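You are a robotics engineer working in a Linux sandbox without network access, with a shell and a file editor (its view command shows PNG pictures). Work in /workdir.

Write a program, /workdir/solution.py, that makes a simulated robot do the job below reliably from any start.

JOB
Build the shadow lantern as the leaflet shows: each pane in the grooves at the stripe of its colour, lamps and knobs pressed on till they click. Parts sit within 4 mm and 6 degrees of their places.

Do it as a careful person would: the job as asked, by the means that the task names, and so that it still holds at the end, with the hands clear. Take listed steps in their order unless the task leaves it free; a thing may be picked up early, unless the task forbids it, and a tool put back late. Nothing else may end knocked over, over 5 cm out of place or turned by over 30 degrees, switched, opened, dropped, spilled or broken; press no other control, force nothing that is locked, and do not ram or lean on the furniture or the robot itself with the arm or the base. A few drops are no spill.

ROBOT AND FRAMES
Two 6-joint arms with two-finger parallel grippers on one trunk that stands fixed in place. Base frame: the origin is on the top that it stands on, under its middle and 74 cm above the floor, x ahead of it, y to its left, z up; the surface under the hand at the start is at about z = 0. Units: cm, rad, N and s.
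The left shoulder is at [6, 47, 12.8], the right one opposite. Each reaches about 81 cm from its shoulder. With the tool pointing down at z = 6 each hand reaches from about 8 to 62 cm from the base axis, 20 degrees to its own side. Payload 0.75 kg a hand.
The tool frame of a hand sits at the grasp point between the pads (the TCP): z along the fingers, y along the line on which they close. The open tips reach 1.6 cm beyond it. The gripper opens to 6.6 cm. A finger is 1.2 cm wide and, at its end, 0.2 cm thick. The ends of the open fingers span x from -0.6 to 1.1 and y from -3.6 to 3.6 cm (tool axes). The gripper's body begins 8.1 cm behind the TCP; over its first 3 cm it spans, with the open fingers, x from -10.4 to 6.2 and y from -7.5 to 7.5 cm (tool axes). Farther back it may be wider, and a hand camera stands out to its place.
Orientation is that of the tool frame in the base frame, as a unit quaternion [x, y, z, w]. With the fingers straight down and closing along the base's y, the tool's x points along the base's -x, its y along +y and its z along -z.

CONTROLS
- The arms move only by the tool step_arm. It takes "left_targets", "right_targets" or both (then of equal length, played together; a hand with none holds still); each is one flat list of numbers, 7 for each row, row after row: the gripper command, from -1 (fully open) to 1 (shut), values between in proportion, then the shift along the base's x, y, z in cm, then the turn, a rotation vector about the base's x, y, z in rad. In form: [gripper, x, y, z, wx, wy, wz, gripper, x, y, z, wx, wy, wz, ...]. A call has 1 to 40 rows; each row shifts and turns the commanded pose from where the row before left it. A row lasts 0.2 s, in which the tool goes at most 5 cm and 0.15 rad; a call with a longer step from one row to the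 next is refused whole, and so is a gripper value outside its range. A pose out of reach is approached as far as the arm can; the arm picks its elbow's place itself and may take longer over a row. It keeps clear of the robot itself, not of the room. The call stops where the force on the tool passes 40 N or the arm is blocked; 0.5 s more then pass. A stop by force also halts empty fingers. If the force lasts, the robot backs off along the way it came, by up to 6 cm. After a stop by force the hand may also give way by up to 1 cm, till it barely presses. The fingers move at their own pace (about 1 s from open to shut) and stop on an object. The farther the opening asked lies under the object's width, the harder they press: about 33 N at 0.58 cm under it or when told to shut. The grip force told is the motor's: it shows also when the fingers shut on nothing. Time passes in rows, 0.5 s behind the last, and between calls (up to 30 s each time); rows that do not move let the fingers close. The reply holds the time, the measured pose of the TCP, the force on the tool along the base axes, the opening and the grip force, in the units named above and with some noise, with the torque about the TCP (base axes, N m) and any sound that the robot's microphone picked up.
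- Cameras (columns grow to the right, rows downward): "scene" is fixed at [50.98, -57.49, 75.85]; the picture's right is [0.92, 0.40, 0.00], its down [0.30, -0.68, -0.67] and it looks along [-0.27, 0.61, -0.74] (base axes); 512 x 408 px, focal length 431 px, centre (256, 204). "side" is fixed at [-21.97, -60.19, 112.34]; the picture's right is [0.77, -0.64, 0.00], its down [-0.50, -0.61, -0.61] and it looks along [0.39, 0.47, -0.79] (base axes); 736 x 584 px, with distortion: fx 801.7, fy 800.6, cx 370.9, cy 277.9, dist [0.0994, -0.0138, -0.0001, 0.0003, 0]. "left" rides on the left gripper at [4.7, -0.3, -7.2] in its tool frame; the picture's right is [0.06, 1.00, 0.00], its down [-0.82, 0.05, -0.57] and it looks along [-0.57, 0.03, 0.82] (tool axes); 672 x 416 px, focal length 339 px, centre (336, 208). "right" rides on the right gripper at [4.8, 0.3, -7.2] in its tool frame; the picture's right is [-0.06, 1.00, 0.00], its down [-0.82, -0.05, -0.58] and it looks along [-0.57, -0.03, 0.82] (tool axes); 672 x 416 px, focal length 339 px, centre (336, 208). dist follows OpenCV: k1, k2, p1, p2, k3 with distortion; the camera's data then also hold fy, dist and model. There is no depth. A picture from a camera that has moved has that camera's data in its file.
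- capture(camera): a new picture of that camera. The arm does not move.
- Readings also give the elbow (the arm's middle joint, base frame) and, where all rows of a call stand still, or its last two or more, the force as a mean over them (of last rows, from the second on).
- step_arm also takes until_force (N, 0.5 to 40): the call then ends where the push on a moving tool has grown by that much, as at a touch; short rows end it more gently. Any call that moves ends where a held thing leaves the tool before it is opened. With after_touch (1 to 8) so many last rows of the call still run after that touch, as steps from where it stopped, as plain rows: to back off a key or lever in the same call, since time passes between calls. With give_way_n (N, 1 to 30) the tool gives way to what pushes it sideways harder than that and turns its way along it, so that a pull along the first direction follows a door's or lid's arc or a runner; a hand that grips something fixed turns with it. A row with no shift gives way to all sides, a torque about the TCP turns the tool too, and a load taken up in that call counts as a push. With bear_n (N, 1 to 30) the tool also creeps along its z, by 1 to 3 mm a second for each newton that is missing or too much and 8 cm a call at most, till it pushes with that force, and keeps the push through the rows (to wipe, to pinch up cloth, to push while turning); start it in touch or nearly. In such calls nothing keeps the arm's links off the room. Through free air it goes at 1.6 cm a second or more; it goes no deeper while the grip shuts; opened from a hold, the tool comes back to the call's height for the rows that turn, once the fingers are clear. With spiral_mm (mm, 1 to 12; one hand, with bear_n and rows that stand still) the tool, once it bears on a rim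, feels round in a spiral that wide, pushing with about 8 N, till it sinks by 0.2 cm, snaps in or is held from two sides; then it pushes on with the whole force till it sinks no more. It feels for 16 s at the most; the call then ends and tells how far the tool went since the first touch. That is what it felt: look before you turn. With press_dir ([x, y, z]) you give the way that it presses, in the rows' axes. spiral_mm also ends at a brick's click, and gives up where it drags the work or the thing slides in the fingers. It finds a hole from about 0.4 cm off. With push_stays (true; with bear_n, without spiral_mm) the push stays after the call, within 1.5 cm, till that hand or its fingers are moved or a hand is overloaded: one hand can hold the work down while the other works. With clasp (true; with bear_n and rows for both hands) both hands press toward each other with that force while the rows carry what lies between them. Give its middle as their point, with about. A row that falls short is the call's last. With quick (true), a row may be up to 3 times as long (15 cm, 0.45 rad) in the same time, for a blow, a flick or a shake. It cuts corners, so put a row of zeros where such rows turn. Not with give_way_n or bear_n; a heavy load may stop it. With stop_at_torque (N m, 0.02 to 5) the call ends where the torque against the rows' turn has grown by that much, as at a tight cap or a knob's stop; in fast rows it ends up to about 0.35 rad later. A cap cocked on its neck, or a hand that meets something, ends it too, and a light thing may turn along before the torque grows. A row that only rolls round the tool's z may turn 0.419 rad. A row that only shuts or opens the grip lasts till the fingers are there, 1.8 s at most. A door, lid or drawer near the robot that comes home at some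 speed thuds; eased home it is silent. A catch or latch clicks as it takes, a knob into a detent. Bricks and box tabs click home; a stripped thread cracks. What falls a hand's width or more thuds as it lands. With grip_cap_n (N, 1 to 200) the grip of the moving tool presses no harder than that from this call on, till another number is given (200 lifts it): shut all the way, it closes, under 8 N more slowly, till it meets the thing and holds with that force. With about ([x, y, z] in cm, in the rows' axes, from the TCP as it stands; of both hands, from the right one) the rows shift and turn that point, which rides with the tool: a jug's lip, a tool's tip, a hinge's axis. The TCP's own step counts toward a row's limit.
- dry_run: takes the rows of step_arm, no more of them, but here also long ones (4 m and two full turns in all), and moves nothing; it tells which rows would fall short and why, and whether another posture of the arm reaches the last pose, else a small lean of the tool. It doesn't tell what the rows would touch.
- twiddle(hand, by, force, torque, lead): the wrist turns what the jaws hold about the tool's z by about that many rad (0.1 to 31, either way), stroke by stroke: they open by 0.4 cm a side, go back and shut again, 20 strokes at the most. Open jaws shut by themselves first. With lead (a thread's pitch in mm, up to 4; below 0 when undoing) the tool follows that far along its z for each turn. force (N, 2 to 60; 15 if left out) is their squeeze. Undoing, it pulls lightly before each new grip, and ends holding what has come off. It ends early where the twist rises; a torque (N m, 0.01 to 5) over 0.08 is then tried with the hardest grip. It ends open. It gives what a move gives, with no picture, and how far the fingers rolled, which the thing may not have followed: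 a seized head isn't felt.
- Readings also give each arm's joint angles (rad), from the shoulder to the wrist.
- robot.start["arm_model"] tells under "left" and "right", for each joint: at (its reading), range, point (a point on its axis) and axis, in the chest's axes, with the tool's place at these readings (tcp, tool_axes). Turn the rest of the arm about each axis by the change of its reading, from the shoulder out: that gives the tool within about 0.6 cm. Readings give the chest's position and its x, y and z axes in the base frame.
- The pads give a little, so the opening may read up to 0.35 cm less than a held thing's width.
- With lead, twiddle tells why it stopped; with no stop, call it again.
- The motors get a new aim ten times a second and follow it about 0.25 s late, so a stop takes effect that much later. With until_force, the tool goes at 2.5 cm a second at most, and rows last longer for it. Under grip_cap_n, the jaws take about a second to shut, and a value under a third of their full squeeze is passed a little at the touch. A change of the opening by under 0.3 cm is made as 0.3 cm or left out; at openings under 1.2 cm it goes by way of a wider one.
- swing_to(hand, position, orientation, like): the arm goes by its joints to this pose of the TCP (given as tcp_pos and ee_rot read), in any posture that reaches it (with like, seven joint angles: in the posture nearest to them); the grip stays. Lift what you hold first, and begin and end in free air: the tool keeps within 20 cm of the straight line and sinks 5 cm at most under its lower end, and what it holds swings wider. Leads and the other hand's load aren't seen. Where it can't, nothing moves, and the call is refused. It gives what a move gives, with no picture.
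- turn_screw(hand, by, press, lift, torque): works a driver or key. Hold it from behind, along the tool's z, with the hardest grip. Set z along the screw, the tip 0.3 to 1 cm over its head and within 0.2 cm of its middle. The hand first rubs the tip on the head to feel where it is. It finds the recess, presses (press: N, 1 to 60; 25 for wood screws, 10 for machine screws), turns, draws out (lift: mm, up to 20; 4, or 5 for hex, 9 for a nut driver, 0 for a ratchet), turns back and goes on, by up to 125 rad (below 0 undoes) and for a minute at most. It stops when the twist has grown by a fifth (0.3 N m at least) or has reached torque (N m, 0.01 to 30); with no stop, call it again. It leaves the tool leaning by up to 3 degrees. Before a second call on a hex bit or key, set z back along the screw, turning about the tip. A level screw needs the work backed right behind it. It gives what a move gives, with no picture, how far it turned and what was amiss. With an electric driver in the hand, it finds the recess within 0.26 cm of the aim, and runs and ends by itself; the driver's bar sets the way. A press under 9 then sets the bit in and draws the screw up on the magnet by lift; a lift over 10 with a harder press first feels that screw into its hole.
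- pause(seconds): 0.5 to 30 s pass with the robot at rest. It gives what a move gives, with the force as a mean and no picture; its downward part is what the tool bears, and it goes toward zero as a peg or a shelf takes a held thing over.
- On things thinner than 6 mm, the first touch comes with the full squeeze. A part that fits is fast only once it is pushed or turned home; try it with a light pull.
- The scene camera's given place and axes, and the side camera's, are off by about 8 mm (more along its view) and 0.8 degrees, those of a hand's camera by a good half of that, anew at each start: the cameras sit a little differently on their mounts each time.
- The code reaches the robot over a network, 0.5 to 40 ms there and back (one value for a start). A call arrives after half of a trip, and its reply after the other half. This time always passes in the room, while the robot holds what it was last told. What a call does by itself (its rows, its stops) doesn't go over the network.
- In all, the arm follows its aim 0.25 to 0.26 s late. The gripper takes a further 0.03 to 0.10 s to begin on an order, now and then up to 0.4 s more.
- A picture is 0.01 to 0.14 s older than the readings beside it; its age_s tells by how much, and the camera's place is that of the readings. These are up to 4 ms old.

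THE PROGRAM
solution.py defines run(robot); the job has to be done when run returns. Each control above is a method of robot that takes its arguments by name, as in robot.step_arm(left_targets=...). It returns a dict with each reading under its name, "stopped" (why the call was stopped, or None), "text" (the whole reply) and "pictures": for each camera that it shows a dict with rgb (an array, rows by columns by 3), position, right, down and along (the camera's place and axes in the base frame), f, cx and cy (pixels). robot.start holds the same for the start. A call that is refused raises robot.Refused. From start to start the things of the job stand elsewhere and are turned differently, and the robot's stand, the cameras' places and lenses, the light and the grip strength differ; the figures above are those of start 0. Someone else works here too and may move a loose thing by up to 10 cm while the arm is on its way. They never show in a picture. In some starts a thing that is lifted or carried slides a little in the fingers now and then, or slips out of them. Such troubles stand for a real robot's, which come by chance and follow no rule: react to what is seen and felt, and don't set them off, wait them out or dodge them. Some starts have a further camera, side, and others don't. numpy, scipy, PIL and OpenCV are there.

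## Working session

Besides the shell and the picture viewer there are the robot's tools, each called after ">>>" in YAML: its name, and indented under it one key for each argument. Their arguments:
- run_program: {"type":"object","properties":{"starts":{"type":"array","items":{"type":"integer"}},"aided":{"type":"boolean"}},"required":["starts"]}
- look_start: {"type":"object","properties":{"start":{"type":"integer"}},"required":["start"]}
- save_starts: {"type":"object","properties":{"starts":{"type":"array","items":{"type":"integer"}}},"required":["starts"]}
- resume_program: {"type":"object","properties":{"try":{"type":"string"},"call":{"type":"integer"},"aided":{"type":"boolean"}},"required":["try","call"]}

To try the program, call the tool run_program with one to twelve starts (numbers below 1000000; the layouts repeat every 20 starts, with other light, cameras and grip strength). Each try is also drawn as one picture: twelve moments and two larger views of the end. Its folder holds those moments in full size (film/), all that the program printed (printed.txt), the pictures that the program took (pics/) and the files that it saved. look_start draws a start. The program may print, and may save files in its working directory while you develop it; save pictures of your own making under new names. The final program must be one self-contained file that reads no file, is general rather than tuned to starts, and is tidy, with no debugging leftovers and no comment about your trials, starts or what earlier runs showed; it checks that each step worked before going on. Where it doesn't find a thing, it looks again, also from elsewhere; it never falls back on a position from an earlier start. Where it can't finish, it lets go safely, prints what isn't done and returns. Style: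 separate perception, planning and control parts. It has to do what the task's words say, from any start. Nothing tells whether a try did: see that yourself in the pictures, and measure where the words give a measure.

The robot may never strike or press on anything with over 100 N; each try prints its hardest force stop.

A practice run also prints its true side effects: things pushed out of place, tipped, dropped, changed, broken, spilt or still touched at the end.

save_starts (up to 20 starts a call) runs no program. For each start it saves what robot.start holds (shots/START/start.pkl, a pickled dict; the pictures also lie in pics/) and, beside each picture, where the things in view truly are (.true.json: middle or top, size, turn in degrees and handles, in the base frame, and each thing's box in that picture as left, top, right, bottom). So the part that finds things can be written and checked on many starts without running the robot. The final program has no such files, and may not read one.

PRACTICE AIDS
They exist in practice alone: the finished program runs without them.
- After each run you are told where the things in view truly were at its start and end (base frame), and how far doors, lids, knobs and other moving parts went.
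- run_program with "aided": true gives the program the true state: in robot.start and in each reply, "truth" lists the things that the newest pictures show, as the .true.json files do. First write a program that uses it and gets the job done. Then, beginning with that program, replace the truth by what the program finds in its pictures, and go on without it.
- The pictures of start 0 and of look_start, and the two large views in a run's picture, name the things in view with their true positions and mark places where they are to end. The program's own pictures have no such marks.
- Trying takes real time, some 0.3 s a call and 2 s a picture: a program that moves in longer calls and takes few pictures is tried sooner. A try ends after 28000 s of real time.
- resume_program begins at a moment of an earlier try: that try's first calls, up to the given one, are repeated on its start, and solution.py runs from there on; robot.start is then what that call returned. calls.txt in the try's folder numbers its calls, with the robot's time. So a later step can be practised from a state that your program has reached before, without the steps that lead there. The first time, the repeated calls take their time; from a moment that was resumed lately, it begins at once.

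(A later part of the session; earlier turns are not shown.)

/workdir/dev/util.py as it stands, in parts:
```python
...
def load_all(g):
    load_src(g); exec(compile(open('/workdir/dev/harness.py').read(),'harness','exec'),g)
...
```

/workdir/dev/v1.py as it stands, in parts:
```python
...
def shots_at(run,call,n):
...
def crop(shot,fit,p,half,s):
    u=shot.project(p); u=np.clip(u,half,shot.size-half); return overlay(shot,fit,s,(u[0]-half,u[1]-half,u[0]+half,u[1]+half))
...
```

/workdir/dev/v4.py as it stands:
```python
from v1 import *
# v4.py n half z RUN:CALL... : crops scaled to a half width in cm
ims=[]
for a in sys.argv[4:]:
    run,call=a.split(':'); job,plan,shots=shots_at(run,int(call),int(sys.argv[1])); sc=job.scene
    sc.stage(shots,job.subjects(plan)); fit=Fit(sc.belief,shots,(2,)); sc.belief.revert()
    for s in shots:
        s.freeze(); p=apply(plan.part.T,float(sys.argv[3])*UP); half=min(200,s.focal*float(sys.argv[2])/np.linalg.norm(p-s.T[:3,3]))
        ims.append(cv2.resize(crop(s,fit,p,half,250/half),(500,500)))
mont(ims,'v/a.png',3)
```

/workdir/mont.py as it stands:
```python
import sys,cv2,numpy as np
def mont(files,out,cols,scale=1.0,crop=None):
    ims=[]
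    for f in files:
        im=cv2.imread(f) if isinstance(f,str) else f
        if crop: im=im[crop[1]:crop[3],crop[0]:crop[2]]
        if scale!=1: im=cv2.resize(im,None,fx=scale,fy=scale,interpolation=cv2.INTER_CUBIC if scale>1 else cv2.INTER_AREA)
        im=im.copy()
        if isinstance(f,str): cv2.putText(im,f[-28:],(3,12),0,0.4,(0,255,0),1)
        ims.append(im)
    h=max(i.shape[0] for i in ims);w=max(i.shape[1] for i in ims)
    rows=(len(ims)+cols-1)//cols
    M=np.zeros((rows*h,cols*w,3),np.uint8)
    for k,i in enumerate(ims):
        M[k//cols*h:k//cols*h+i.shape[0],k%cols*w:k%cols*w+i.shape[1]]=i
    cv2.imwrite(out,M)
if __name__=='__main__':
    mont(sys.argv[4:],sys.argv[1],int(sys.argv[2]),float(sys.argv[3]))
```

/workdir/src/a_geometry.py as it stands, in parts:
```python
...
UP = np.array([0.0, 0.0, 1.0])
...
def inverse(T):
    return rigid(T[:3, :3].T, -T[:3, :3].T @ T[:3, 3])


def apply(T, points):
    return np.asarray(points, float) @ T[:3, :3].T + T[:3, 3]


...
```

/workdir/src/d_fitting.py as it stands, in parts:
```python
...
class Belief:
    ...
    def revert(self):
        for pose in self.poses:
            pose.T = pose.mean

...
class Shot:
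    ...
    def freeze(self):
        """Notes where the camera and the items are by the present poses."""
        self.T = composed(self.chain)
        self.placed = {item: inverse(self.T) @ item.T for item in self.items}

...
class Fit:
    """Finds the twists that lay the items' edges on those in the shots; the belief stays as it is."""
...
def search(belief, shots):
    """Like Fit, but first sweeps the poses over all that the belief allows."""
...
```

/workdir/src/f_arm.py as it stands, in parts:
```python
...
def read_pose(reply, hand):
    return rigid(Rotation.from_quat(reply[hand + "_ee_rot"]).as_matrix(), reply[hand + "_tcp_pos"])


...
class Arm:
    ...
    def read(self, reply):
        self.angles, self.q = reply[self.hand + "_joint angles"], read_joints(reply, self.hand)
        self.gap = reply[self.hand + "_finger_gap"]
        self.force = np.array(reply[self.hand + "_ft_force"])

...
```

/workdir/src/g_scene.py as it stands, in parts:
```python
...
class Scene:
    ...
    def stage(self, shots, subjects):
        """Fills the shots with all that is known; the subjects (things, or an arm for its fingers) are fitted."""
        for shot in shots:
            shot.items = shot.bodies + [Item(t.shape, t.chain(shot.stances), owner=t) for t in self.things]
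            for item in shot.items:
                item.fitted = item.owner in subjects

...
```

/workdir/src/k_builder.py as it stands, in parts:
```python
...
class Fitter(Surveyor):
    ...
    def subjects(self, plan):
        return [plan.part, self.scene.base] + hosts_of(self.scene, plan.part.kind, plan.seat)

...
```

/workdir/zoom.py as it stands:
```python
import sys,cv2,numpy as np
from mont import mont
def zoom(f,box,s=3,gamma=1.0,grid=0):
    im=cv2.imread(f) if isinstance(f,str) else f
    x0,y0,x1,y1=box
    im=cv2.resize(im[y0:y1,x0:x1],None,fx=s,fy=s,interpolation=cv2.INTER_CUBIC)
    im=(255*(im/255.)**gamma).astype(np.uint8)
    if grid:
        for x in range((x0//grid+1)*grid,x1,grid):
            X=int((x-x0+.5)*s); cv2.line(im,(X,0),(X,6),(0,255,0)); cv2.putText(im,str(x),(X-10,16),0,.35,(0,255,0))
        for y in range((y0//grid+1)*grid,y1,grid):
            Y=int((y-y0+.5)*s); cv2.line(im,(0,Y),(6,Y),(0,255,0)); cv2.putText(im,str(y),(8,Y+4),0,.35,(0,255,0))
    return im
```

```bash
cd /workdir; cat dev/v1.py; dev/p dev/v4.py 4 4.5 0.5 032_start511:203 2>&1 | tail -3; dev/p - <<'EOF'
from util import *; load_all(globals())
import cv2
st,log=pickle.load(open('runs/032_start511/log.pkl','rb'))
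for n,name,kw,r in log[188:212]:
    T=read_pose(r,'right') if 'right_ee_rot' in r else None
    w=[t for t in r.get('truth') or [] if 'wheel' in t['name']]
    if T is not None and w: print(n,name,list(kw)[0],apply(inverse(T),w[0]['centre']).round(2),w[0]['tilt'],r['right_finger_gap'])
EOF
```

```text
from util import *; load_all(globals())
# v1.py RUN CALL [n] : overlay of the state dumped at CALL on the last n pictures before it
def shots_at(run,call,n):
    r=Replay(run); job,plan=load_state(f'runs/{run}/s{call}.pkl',r); sc=job.scene; first=int(re.search(r'call (\d+)',open(f'runs/{run}/out.txt').read()).group(1))
    off=0 if r.log[0][1]!='x' and len(r.log)>=call and os.path.exists(f'runs/{run}/pics/000_left.png') else None
    caps=[i for i in sorted(r.file) if i<call][-n:]; shots=[]
    for i in caps:
        j=i
        while r.log[j][1]=='capture': j-=1
        for a in sc.arms.values(): a.read(r.log[j][3])
        r.k=i; cam=r.log[i][2]['camera']; shots.append(sc.photograph(sc.arms[cam]))
    return job,plan,shots
def crop(shot,fit,p,half,s):
    u=shot.project(p); u=np.clip(u,half,shot.size-half); return overlay(shot,fit,s,(u[0]-half,u[1]-half,u[0]+half,u[1]+half))
if __name__=='__main__':
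    job,plan,shots=shots_at(sys.argv[1],int(sys.argv[2]),int(sys.argv[3])); sc=job.scene
    sc.stage(shots,job.subjects(plan)); fit=Fit(sc.belief,shots,(2,)); sc.belief.revert()
    for s in shots: s.freeze()
    half=int(sys.argv[4]) if len(sys.argv)>4 else 160
    mont([crop(s,fit,plan.part.middle,half,320/half) for s in shots],'v/a.png',2)
189 step_arm right_targets [ 0.65 -0.03  3.32] 0 6.59
190 step_arm right_targets [ 0.57 -0.    0.7 ] 0 6.59
191 step_arm right_targets [ 0.53 -0.19  0.72] 0 5.51
192 step_arm right_targets [ 0.59 -0.21  0.63] 1 5.51
194 step_arm right_targets [ 0.17 -0.27  0.72] 1 5.51
196 step_arm right_targets [ 0.1  -0.22  0.67] 1 5.51
198 step_arm left_targets [ 0.19 -0.27  0.71] 1 5.51
200 step_arm left_targets [ 0.15 -0.24  0.69] 1 5.51
202 step_arm left_targets [ 0.17 -0.17  0.7 ] 1 5.51
204 step_arm right_targets [ 0.16 -0.16  0.74] 1 5.51
205 step_arm right_targets [ 0.14 -0.2   0.74] 1 5.51
206 step_arm right_targets [ 0.13 -0.2   0.67] 0 5.51
207 step_arm right_targets [ 0.1  -0.18  0.73] 1 5.51
208 step_arm right_targets [ 0.1  -0.17  0.68] 8 5.51
209 step_arm right_targets [ 0.07 -0.23  0.64] 9 5.47
210 step_arm right_targets [ 0.09 -0.25  0.54] 20 5.47
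211 step_arm right_targets [ 0.1  -0.2   0.54] 21 5.47
212 step_arm right_targets [ 0.1  -0.24  0.61] 22 5.47
```

View /workdir/v/a.png

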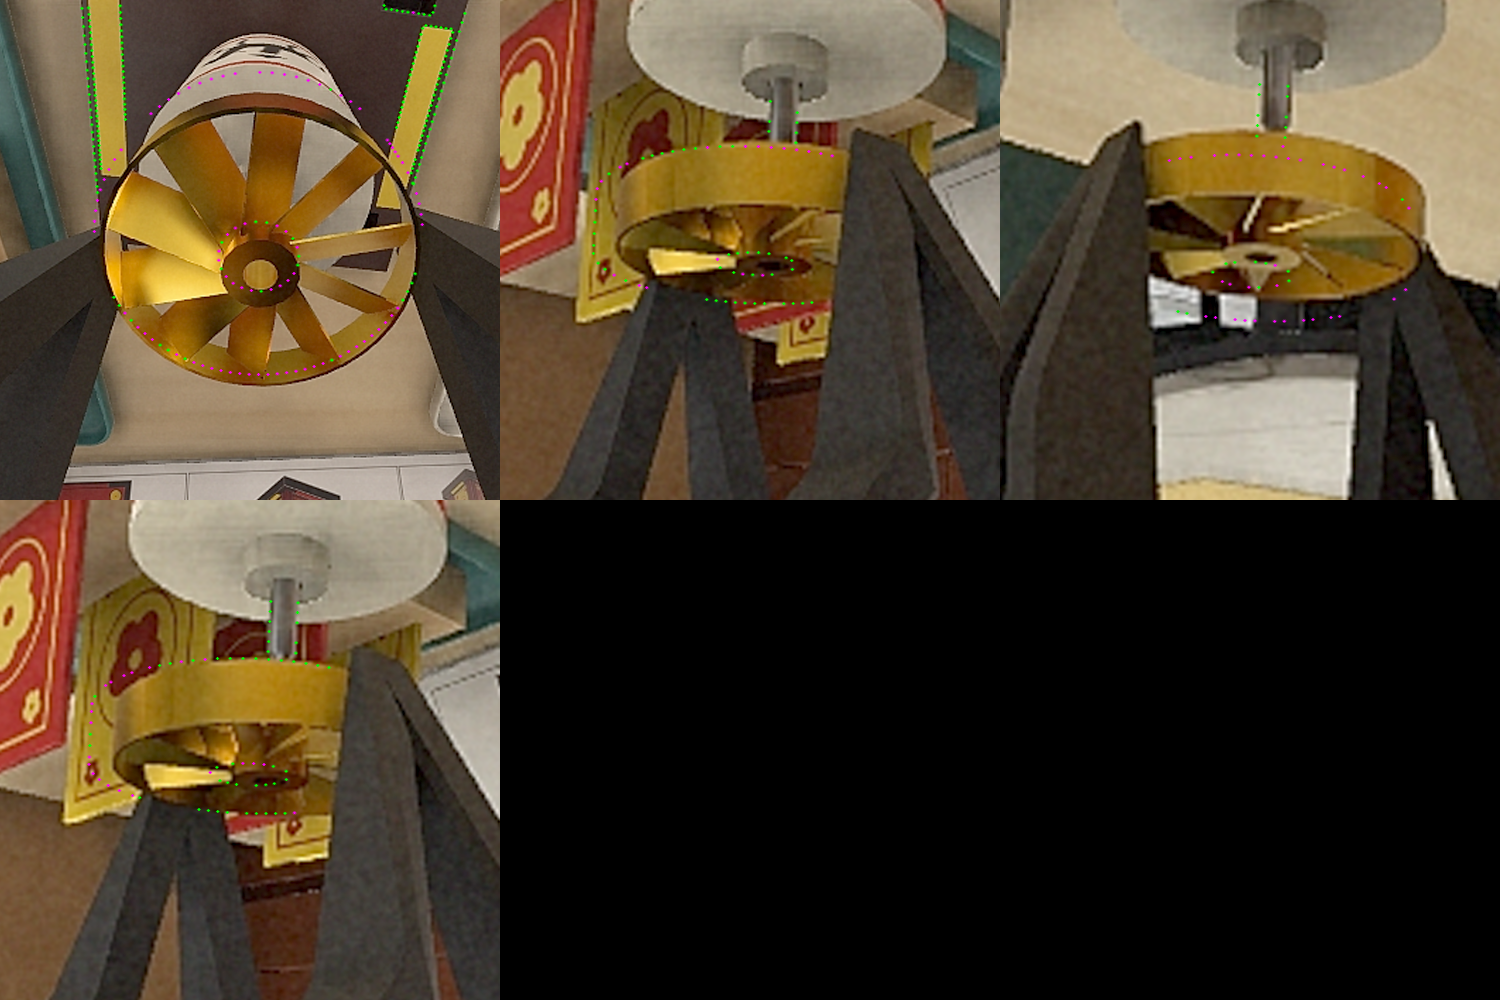

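```bash
cd /workdir; dev/p - <<'EOF'
from v1 import *
ims=[]
for run in ('032_start501','032_start514','032_start516'):
    t=open(f'runs/{run}/out.txt').read(); c=int(re.search(r'== over call (\d+)',t[t.index('vane wheel right'):]).group(1))
    seg=t[t.index('vane wheel right'):]; n=seg[:seg.index('== over')].count(' look ')
    job,plan,shots=shots_at(run,c,n); sc=job.scene; shots=[shots[1],shots[-1]]
    sc.stage(shots,job.subjects(plan)); fit=Fit(sc.belief,shots,(2,)); sc.belief.revert()
    for s in shots:
        s.freeze(); p=apply(plan.part.T,.5*UP); half=min(200,s.focal*3.6/np.linalg.norm(p-s.T[:3,3]))
        ims.append(cv2.resize(crop(s,fit,p,half,250/half),(500,500)))
mont(ims[::2]+ims[1::2],'v/a.png',3)
EOF
```

```text
(no output)
```

View /workdir/v/a.png

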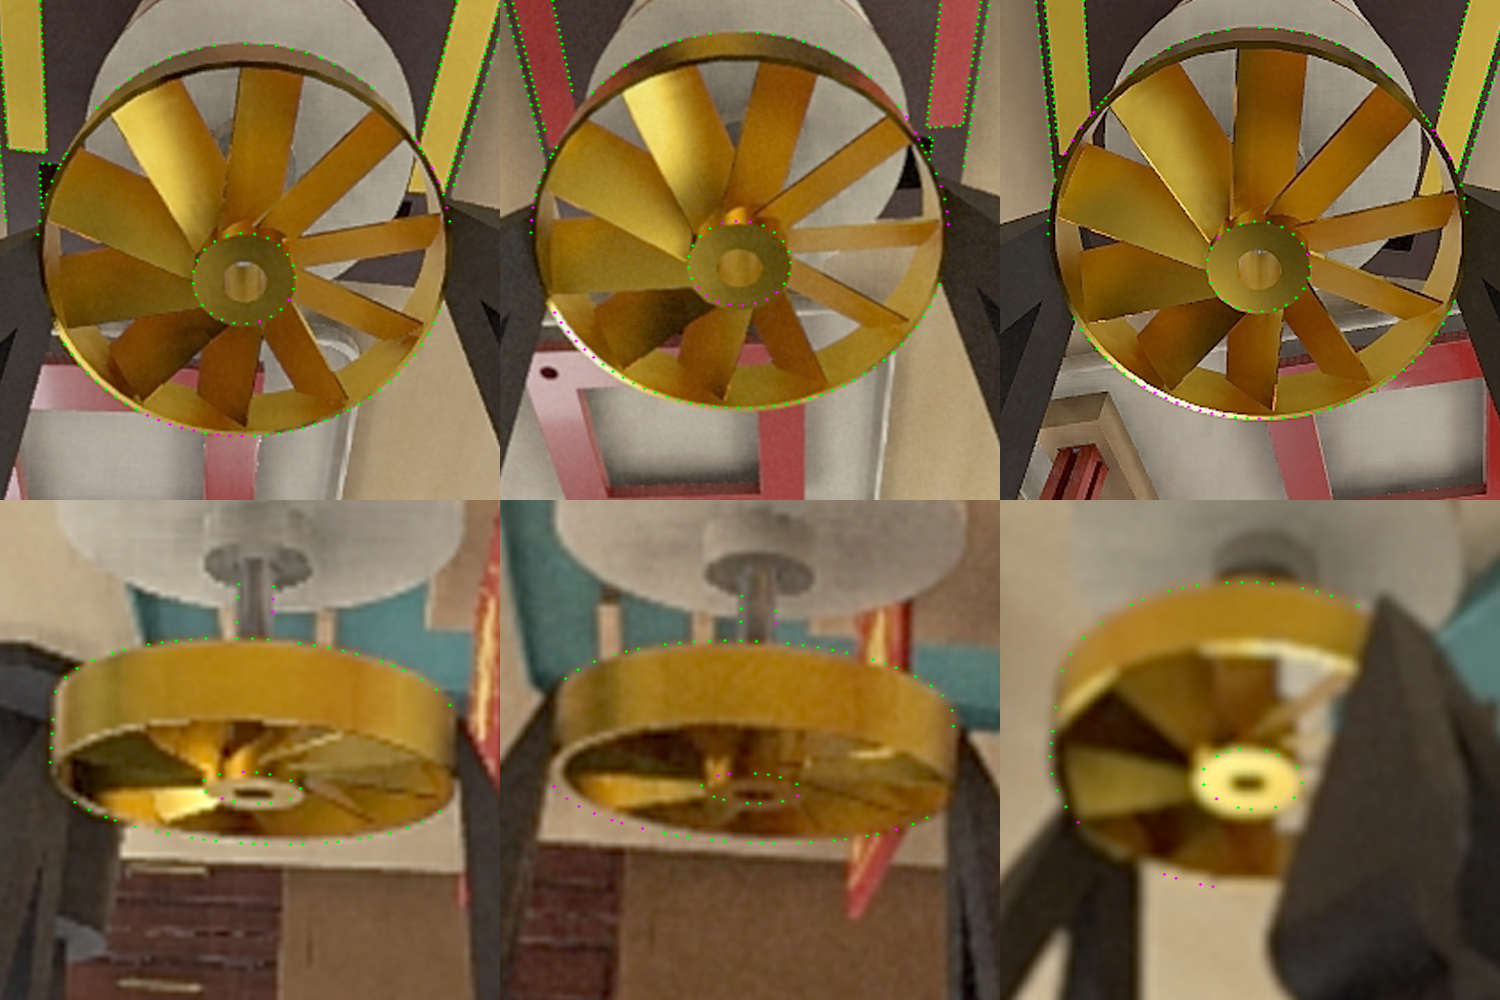

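```bash
cd /workdir; ls; wc -l src/*.py dev/*.py; cat src/a_geometry.py src/b_shapes.py src/c_parts.py
```

```text
dev
mont.py
old
pics
runs
shots
solution.py
src
src_old1
src_old2
src_old3
start0
summ.py
v
zoom.py
   150 src/a_geometry.py
   135 src/b_shapes.py
   135 src/c_parts.py
   366 src/d_fitting.py
   119 src/e_kit.py
   139 src/f_arm.py
   237 src/g_scene.py
   253 src/h_planning.py
   122 src/i_drive.py
   150 src/j_survey.py
   241 src/k_builder.py
   163 src/l_job.py
    16 dev/a1.py
    21 dev/a2.py
    13 dev/a4.py
    25 dev/a5.py
    11 dev/a6.py
    10 dev/aim.py
     4 dev/build.py
    27 dev/c1.py
    13 dev/c2.py
     9 dev/c3.py
    53 dev/c4.py
    23 dev/c5.py
     8 dev/c6.py
     8 dev/calls.py
    18 dev/cov.py
    17 dev/dr.py
    30 dev/e1.py
    46 dev/e2.py
    25 dev/e3.py
    29 dev/e4.py
    15 dev/ent.py
    36 dev/ev.py
     7 dev/evs.py
    30 dev/f1.py
    11 dev/hand.py
    56 dev/harness.py
     7 dev/j1.py
     8 dev/j2.py
    11 dev/jm.py
    18 dev/k1.py
    15 dev/k2.py
    23 dev/k3.py
    12 dev/k4.py
    11 dev/k5.py
    17 dev/k6.py
     3 dev/k7.py
    27 dev/kin.py
     3 dev/lastpics.py
    24 dev/m1.py
    14 dev/m2.py
    28 dev/m3.py
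    40 dev/m4.py
    26 dev/m_base.py
    60 dev/m_finger.py
   101 dev/meas.py
    15 dev/mid.py
    12 dev/p1.py
    13 dev/p2.py
    22 dev/p3.py
    13 dev/r1.py
    13 dev/r2.py
    29 dev/sag.py
    13 dev/sh.py
    12 dev/sum.py
    14 dev/t1.py
     8 dev/t2.py
    32 dev/t3.py
    17 dev/t4.py
     7 dev/t5.py
     6 dev/t6.py
    39 dev/t7.py
    13 dev/tt.py
    71 dev/util.py
    20 dev/v1.py
    13 dev/v2.py
     7 dev/v3.py
    10 dev/v4.py
     3 dev/x_exp.py
    15 dev/x_hand.py
    24 dev/x_id.py
    23 dev/x_id2.py
    26 dev/x_show.py
    10 dev/x_survey.py
    17 dev/x_sw.py
    49 dev/xlib.py
  3785 total
import copy
import heapq
import itertools
from dataclasses import dataclass, replace
from functools import lru_cache, partial

import cv2
import numpy as np
from scipy.spatial import ConvexHull
from scipy.spatial.transform import Rotation

# ======================================================================================
# Geometry: rigid transforms are 4 x 4 matrices; lengths are in cm, angles in rad
# ======================================================================================

DEG = np.pi / 180
UP = np.array([0.0, 0.0, 1.0])


def rot(vector):
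    return cv2.Rodrigues(np.asarray(vector, float))[0]


def rot_z(angle):
    c, s = np.cos(angle), np.sin(angle)
    return np.array([[c, -s, 0], [s, c, 0], [0, 0, 1]])


def rot_y(angle):
    c, s = np.cos(angle), np.sin(angle)
    return np.array([[c, 0, s], [0, 1, 0], [-s, 0, c]])


def rotvec(R):
    return Rotation.from_matrix(R).as_rotvec()


def rigid(R=None, p=(0, 0, 0)):
    T = np.eye(4)
    T[:3, :3] = np.eye(3) if R is None else R
    T[:3, 3] = p
    return T


def upright(x=0.0, y=0.0, z=0.0, yaw=0.0):
    return rigid(rot_z(yaw), (x, y, z))


def inverse(T):
    return rigid(T[:3, :3].T, -T[:3, :3].T @ T[:3, 3])


def apply(T, points):
    return np.asarray(points, float) @ T[:3, :3].T + T[:3, 3]


def nudged(T, twist):
    """T shifted and turned in its own axes."""
    return T @ rigid(rot(twist[3:]), twist[:3])


def twist_between(A, B):
    """The twist that takes A to B, in A's axes."""
    D = inverse(A) @ B
    return np.r_[D[:3, 3], rotvec(D[:3, :3])]


def shifted(T, shift):
    """T shifted in its parent's axes."""
    return rigid(None, shift) @ T


def yaw_of(T):
    return np.arctan2(T[1, 0] - T[0, 1], T[0, 0] + T[1, 1])


def lean_of(T):
    return np.arccos(np.clip(T[2, 2], -1, 1))


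def wrapped(angle, period=2 * np.pi):
    return (angle + period / 2) % period - period / 2


def unit(v):
    v = np.asarray(v, float)
    return v / (np.linalg.norm(v, axis=-1, keepdims=True) + 1e-12)


def heading(azimuth):
    return np.array([np.cos(azimuth), np.sin(azimuth), 0.0])


def adjoint(T):
    """Turns a twist in T's own axes into the same motion in its parent's."""
    R, (x, y, z) = T[:3, :3], T[:3, 3]
    return np.block([[R, np.array([[0, -z, y], [z, 0, -x], [-y, x, 0]]) @ R], [np.zeros((3, 3)), R]])


class Solid:
    """The convex hull of up to 24 points."""

    def __init__(self, points):
        hull = ConvexHull(np.array(points, float))
        self.corners = hull.points[hull.vertices]
        self.planes = hull.equations[np.unique(hull.equations.round(5), axis=0, return_index=True)[1]]
        on = np.abs(self.corners @ self.planes[:, :3].T + self.planes[:, 3]) < 1e-4
        ends = np.argwhere(np.triu(on.astype(int) @ on.T >= 2, 1))
        edges = self.corners[ends[:, 0]] - self.corners[ends[:, 1]]
        self.edges = self._distinct(edges[np.argsort(-np.linalg.norm(edges, axis=1))], 5)
        self.normals = self._distinct(self.planes[:, :3], 9)

    @staticmethod
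    def _distinct(ways, count):
        ways = unit(ways)
        return np.resize(ways[~np.triu(np.abs(ways @ ways.T) > 0.999, 1).any(0)], (count, 3))


class Hull:
    """Several solids, stacked for distance queries."""

    def __init__(self, corners, normals, edges):
        self.corners, self.normals, self.edges = corners, normals, edges
        self.low, self.high = corners.min(1), corners.max(1)

    @classmethod
    def of(cls, solids):
        return cls(np.array([np.resize(s.corners, (24, 3)) for s in solids]),
                   np.array([s.normals for s in solids]), np.array([s.edges for s in solids]))

    @classmethod
    def joined(cls, hulls):
        return cls(*(np.concatenate([getattr(h, name) for h in hulls]) for name in ("corners", "normals", "edges")))

    def at(self, T):
        return Hull(apply(T, self.corners), self.normals @ T[:3, :3].T, self.edges @ T[:3, :3].T)

    def distance(self, other, limit):
        """The gap to another hull by separating axes; gaps over the limit read as the limit."""
        apart = np.maximum(self.low[:, None] - other.high, other.low - self.high[:, None])
        i, j = np.nonzero(apart.max(2) < limit)
        if not len(i):
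            return limit
        skew = np.cross(self.edges[i][:, :, None], other.edges[j][:, None]).reshape(len(i), -1, 3)
        axes = np.concatenate([self.normals[i], other.normals[j], unit(skew + 1e-9)], 1).transpose(0, 2, 1)
        a, b = self.corners[i] @ axes, other.corners[j] @ axes
        gaps = np.maximum(a.min(1) - b.max(1), b.min(1) - a.max(1)).max(1)
        return min(limit, np.maximum(gaps, np.linalg.norm(apart[i, j].clip(0), axis=1) - 9 * (gaps < 0)).min())




# ======================================================================================
# Perception 1: shapes, as sampled edges and convex solids
# ======================================================================================

# How the inner side of an edge differs from the outer one: weights on log R, G, B, and on any change at all.
ANY, BRIGHT, DARK, RED, YELLOW, WARM, GOLD = range(7)
CONTRASTS = np.array([[0, 0, 0, 2], [1.4, 0.9, 0, 0], [-1.4, -0.9, 0, 0], [3, -3, 0, 0], [1, 2, -3, 0],
                      [3, 0, -3, 0], [1, 2, -3, 0.7]], np.float32)
EDGE_STEP = 0.2


class Shape:
    """Edges that show in pictures, and convex solids that hide what lies behind them."""

    def __init__(self, glossy=False):
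        self.glossy, self.scale = glossy, np.ones(3)
        self.rows, self.cones, self.solids = [], [], []

    def _edge(self, at, along, inward, face_a, face_b, kind, length):
        columns = [np.broadcast_to(np.asarray(c, float), np.shape(at)) for c in (at, along, inward, face_a, face_b)]
        self.rows.append(np.c_[np.hstack(columns), np.full(len(at), kind), np.full(len(at), length / len(at))])

    def line(self, a, b, face_a, face_b, kind, inward=None, step=EDGE_STEP):
        """An edge between two faces, seen where it is an outline; with one face, a marking."""
        a, b = np.array(a, float), np.array(b, float)
        length = np.linalg.norm(b - a)
        count = max(2, round(length / step))
        trim = min(0.1 / length, 0.2)
        at = a + np.linspace(trim, 1 - trim, count)[:, None] * (b - a)
        inward = -np.add(face_a, face_b) if inward is None else inward
        self._edge(at, unit(b - a), inward, face_a, face_b, kind, length)

    def patch(self, corners, face, kind, step=EDGE_STEP):
        corners = np.array(corners, float)
        for a, b in zip(corners, np.roll(corners, -1, 0)):
            self.line(a, b, face, face, kind, corners.mean(0) - (a + b) / 2, step)

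    def flat_patch(self, x, y, z, half_x, half_y, kind):
        self.patch([(x + i * half_x, y + j * half_y, z) for i, j in ((1, 1), (-1, 1), (-1, -1), (1, -1))], UP, kind)

    def ring(self, x, y, z, radius, face_a, face_b, kind, inward=None):
        """A level circle; its faces are given as (outward, upward) normals."""
        count = int(np.clip(round(radius * 6) * 6, 18, 90))
        angle = np.arange(count) * 2 * np.pi / count
        out = np.c_[np.cos(angle), np.sin(angle), 0 * angle]
        a, b = (face[0] * out + face[1] * UP for face in (face_a, face_b))
        if inward is None:
            inward = -out if np.allclose(face_a, face_b) else -(a + b)
        self._edge((x, y, z) + radius * out, np.cross(UP, out), inward, a, b, kind, 2 * np.pi * radius)

    def spot(self, x, y, z, radius, kind):
        self.ring(x, y, z, radius, (0, 1), (0, 1), kind)

    def band(self, low, high, radius, kind):
        for z, inward in ((low, UP), (high, -UP)):
            self.ring(0, 0, z, radius, (1, 0), (1, 0), kind, inward)

    def solid(self, points):
        self.solids.append(Solid(points))

    def box(self, low, high, kind=None, opaque=True, step=EDGE_STEP):
        ends = np.array([low, high], float)
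        if opaque:
            self.solid(list(itertools.product(*ends.T)))
        if kind is None:
            return
        for axis, i, j in itertools.product(range(3), (0, 1), (0, 1)):
            u, v = (axis + 1) % 3, (axis + 2) % 3
            a = ends[0].copy()
            a[u], a[v] = ends[i, u], ends[j, v]
            b = a.copy()
            b[axis] = ends[1, axis]
            self.line(a, b, np.eye(3)[u] * (2 * i - 1), np.eye(3)[v] * (2 * j - 1), kind, step=step)

    def turned(self, profile, kind, x=0.0, y=0.0, opaque=True):
        """A convex body of revolution with flat ends; the profile lists (radius, z) upward."""
        profile = np.array(profile, float)
        slopes = np.diff(profile, axis=0)
        faces = [(0, -1), *unit(np.c_[slopes[:, 1], -slopes[:, 0]]), (0, 1)]
        if kind is not None:
            for (radius, z), below, above in zip(profile, faces, faces[1:]):
                self.ring(x, y, z, radius, below, above, kind)
            self.cones += [(x, y, a, b, face, kind) for a, b, face in zip(profile, profile[1:], faces[1:])]
        if opaque:
            around = [1.04 * heading(k * np.pi / 4) for k in range(8)]
            self.solid([(x, y, z) + radius * way for radius, z in profile for way in around])

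    def done(self):
        self.rows = np.vstack(self.rows) if self.rows else np.zeros((0, 17))
        self.corners = np.vstack([solid.corners for solid in self.solids])
        self.hull = Hull.of(self.solids)
        return self

    @classmethod
    def joined(cls, placed):
        """One shape made of others, each upright in its place."""
        whole = cls()
        for shape, T in placed:
            ways = shape.rows[:, 3:15].reshape(-1, 3) @ T[:3, :3].T
            whole.rows.append(np.c_[apply(T, shape.rows[:, :3]), ways.reshape(-1, 12), shape.rows[:, 15:]])
            whole.cones += [(*apply(T, (x, y, 0))[:2], a + (0, T[2, 3]), b + (0, T[2, 3]), *rest)
                            for x, y, a, b, *rest in shape.cones]
            whole.solids += [Solid(apply(T, solid.corners)) for solid in shape.solids]
        return whole.done()

    def outline(self, eye):
        """Rows of (point, tangent, inward, kind, length) and whether each faces the eye."""
        rows, eye = self.rows, eye / self.scale
        sight = unit(eye - rows[:, :3])
        a, b = (rows[:, 9:12] * sight).sum(1), (rows[:, 12:15] * sight).sum(1)
        marking = (rows[:, 9:12] == rows[:, 12:15]).all(1)
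        grazing = 0.2 if self.glossy else 0.03
        parts = [rows[:, [0, 1, 2, 3, 4, 5, 6, 7, 8, 15, 16]]]
        shown = [np.where(marking, a > 0.12, (np.minimum(a, b) < 0) & (np.maximum(a, b) > grazing))]
        for x, y, low, high, face, kind in self.cones:
            to_eye = eye - (x, y, low[1])
            cosine = (face[0] * low[0] - face[1] * to_eye[2]) / (face[0] * np.hypot(*to_eye[:2]) + 1e-9)
            length = np.linalg.norm(high - low)
            count = max(2, round(length / EDGE_STEP))
            radius, z = (low + ((np.arange(count) + 0.5) / count)[:, None] * (high - low)).T
            for side in (1, -1):
                out = heading(np.arctan2(to_eye[1], to_eye[0]) + side * np.arccos(np.clip(cosine, -1, 1)))
                at = (x, y, 0) + np.outer(radius, out) + np.outer(z, UP)
                rest = np.r_[unit(at[-1] - at[0]), -out, kind, length / count]
                parts.append(np.c_[at, np.tile(rest, (count, 1))])
                shown.append(np.full(count, abs(cosine) < 0.95))
        return np.vstack(parts) * np.r_[self.scale, np.ones(8)], np.concatenate(shown)

    def squashed(self, share):
        """The shape pressed along its y to that share of its width."""
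        shape = copy.copy(self)
        shape.scale = np.array([1 + D["sx"] * (1 - share), share, 1])
        return shape


# ======================================================================================
# Perception 2: the kit and the gripper
# ======================================================================================

D = dict(k0=0.66, kz0=0.58, kz1=1.02, kz2=1.7, k3=0.58, kz3=2.08, kz4=2.42, h=2.4, b0=0.18, s0=5.600, s1=6.760, sl=3.650, c=4.910, w=0.920, px=1.760, bz=2.78, br=0.730, pz=3.800, pr=0.290, pt=0.200, hr=0.600, lr=0.725, lz=1.34, lb=0.69, lz2=2.55, lr3=0.57, lz3=2.76, wr=2.81, wh=1.02, wb=0.700, wo=0.270, whh=1.000, dr=2.92, dh=6.400, db=0.800, dt=7.000, do=0.3, d1=0.42, d2=5.61, dw=0.38, sx=0.2, sg=0.12, sr=0.600, sz=10.56, sp=0.25, st0=12.68, sp1=0.15, st=12.85, ow=0.877, oz=12.680, og=0.225, op=0.300, opz=14.520, ot=14.850, otr=0.100, aw=4.35, ah=10.72, at=0.145, ay=2.43, az=3.755, ad=1.08, ar=0.81, sc=0.3, fw=6.060, fi=3.900, fh=0.780, fr=0.355, fc=4.900, kr=0.74, kz=0.41, kb=0.850, kc=1.200, rx=9.000, ry=5.400, rz=2.600, qx=1.610, qy=9.770, qz=2.400, bw=1.390, bh=2.450, tx0=-15.000, tx1=15.000, ty0=-12.500, ty1=12.500, tz=1.200)


def base_shape(D=D):
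    shape = Shape(glossy=True)
    h = D["h"]
    shape.box((-7, -7, D["b0"]), (7, 7, h), DARK, step=0.3)
    for s in (1, -1):
        shape.flat_patch(s * (D["s0"] + D["s1"]) / 2, 0, h, (D["s1"] - D["s0"]) / 2, D["sl"], YELLOW)
        shape.flat_patch(0, s * (D["s0"] + D["s1"]) / 2, h, D["sl"], (D["s1"] - D["s0"]) / 2, RED)
        for t in (1, -1):
            shape.flat_patch(s * D["c"], t * D["c"], h, D["w"], D["w"], DARK)
        shape.turned([(D["br"], h), (D["br"], D["bz"])], BRIGHT, s * D["px"])
        shape.turned([(D["pr"], D["bz"]), (D["pr"], D["pz"])], None, s * D["px"])
    shape.spot(0, 0, h, D["hr"], DARK)
    return shape.done()


def lamp_shape(D=D):
    shape = Shape()
    shape.turned([(D["lr"], 0), (D["lb"], D["lz2"]), (D["lr3"], D["lz3"])], BRIGHT)
    shape.ring(0, 0, D["lz"], D["lr"], (1, 0), (1, 0), YELLOW, UP)
    return shape.done()


def wheel_shape(D=D):
    shape = Shape()
    shape.turned([(D["wr"], 0), (D["wr"], D["wh"])], YELLOW)
    shape.spot(0, 0, D["wh"], D["wb"], ANY)
    return shape.done()


def drum_shape(D=D):
    shape = Shape()
    shape.turned([(D["dr"], 0), (D["dr"], D["dh"])], ANY)
    shape.band(D["d1"], D["d1"] + D["dw"], D["dr"], RED)
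    shape.band(D["d2"], D["d2"] + D["dw"], D["dr"], RED)
    shape.turned([(D["db"], D["dh"]), (D["db"], D["dt"])], ANY)
    shape.spot(0, 0, D["dt"], D["do"], DARK)
    return shape.done()


def spindle_shape(D=D):
    shape = Shape()
    shape.turned([(D["sr"] - 0.12, 0), (D["sr"], 0.12), (D["sr"], D["sz"])], ANY)
    shape.turned([(D["sp"], D["sz"]), (D["sp"], D["st0"]), (D["sp1"], D["st"])], ANY)
    return shape.done()


def post_shape(D=D):
    shape = Shape(glossy=True)
    w = D["ow"]
    shape.box((-w, -w, 0), (w, w, D["oz"]), RED)
    for k, side in itertools.product(range(4), (1, -1)):
        out, across = heading(k * np.pi / 2), side * heading((k + 1) * np.pi / 2)
        foot = w * out + D["og"] * across
        shape.line(foot + 1.9 * UP, foot + D["oz"] * UP, out - 0.0 * across, out - 0.0 * across, BRIGHT, across, 0.4)
    shape.turned([(D["op"], D["oz"]), (D["op"], D["opz"]), (D["otr"], D["ot"])], ANY)
    return shape.done()


def pane_shape(kind, print_kind, D=D):
    shape = Shape()
    shape.box((-D["at"], -D["aw"], 0), (D["at"], D["aw"], D["ah"]), kind)
    blossoms = [(0, 0, 1, 30)] + [(y * D["ay"], z * D["az"], D["sc"], 15) for y, z in itertools.product((1, -1), repeat=2)]
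    for (y, z, scale, count), side in itertools.product(blossoms, (1, -1)):
        angle = np.arange(count) * 2 * np.pi / count
        off = wrapped(angle, 2 * np.pi / 5)
        radius = scale * (D["ad"] * np.cos(off) + np.sqrt(D["ar"] ** 2 - (D["ad"] * np.sin(off)) ** 2))
        outline = np.c_[0 * angle, radius * np.sin(angle), radius * np.cos(angle)] + (side * D["at"], y, z + D["ah"] / 2)
        shape.patch(outline, (side, 0, 0), print_kind)
    return shape.done()


def frame_shape(D=D):
    shape = Shape(glossy=True)
    w, i, h = D["fw"], D["fi"], D["fh"]
    shape.box((-w, -w, 0), (w, w, h), RED, opaque=False)
    for k in range(4):
        R = rot_z(k * np.pi / 2)
        out = R[:, 0]
        shape.solid([R @ p for p in itertools.product((i, w), (-w, w), (0, h))])
        shape.line(R @ (i, -i, h), R @ (i, i, h), UP, -out, RED)
        shape.line(R @ (i, -i, 0), R @ (i, i, 0), -UP, -out, RED)
        shape.spot(*R @ (D["fc"], D["fc"], h), D["fr"], DARK)
    return shape.done()


def knob_shape(D=D):
    shape = Shape()
    shape.turned([(D["kr"], 0), (D["kr"], D["kz"])], GOLD)
    shape.turned([(D["k0"], D["kz0"]), (D["kb"], D["kz1"]), (D["kb"], D["kz2"]), (D["k3"], D["kz3"]), (0.1, D["kz4"])], GOLD, opaque=False)
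    shape.turned([(0.78, 0.7), (0.78, 1.8), (0.2, 2.45)], None)
    return shape.done()


def block_shape(x, y, z):
    shape = Shape()
    shape.box((-x, -y, 0), (x, y, z), ANY, step=0.4)
    return shape.done()


def finger_shape(side):
    """A finger in the tool's frame, with its tip's inner face at y = 0."""
    shape = Shape()
    flip = np.array([1, side, 1])
    near, far = np.array([0.92, 0, 1.7]) * flip, np.array([-0.06, 0, 1.7]) * flip
    facing = unit((1, 0, -1.5))
    shape.line(near, far, facing, facing, DARK, -UP + side * np.array([0, 1, 0]), 0.1)
    shape.line(far, (-1.79, 0.476, -2.9) * flip, facing, facing, DARK, (0, side, 0))
    shape.line((0.92, 0.181, 1.7) * flip, (1.444, 1.31, -0.9) * flip, facing, facing, DARK, (0, -side, -1))
    shape.solid(np.array([(0.92, 0, 1.7), (-0.06, 0, 1.7), (0.92, 0.18, 1.7), (-0.06, 0.18, 1.7),
                          (2.12, 0.6, -4.2), (2.12, 2.8, -4.2), (-2.28, 0.6, -4.2), (-2.28, 2.8, -4.2)]) * flip)
    shape.box(*np.sort(np.array([(-2.4, 0.2, -7.4), (2.4, 2.9, -3.9)]) * flip, 0))
    return shape.done()


def boxes_shape(*boxes):
    shape = Shape()
    for low, high in boxes:
        shape.box(low, high)
    return shape.done()


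FINGERS = {side: finger_shape(side) for side in (1, -1)}
PALM = boxes_shape(((-2.2, -7.6, -10), (2.2, 7.6, -7.0)), ((-2.8, -2.9, -22.5), (3.2, 2.9, -10)),
                   ((2, -1.7, -9.8), (6.3, 1.7, -6.6)), ((-10.6, -2.6, -14.5), (-2.8, 2.6, -9.3)))
FOREARM = boxes_shape(((-2.8, -3.2, -33), (2.8, 3.2, 2)))
ELBOW = boxes_shape(((-8, -5.2, -8), (2.5, 5.2, 2.5)))
```

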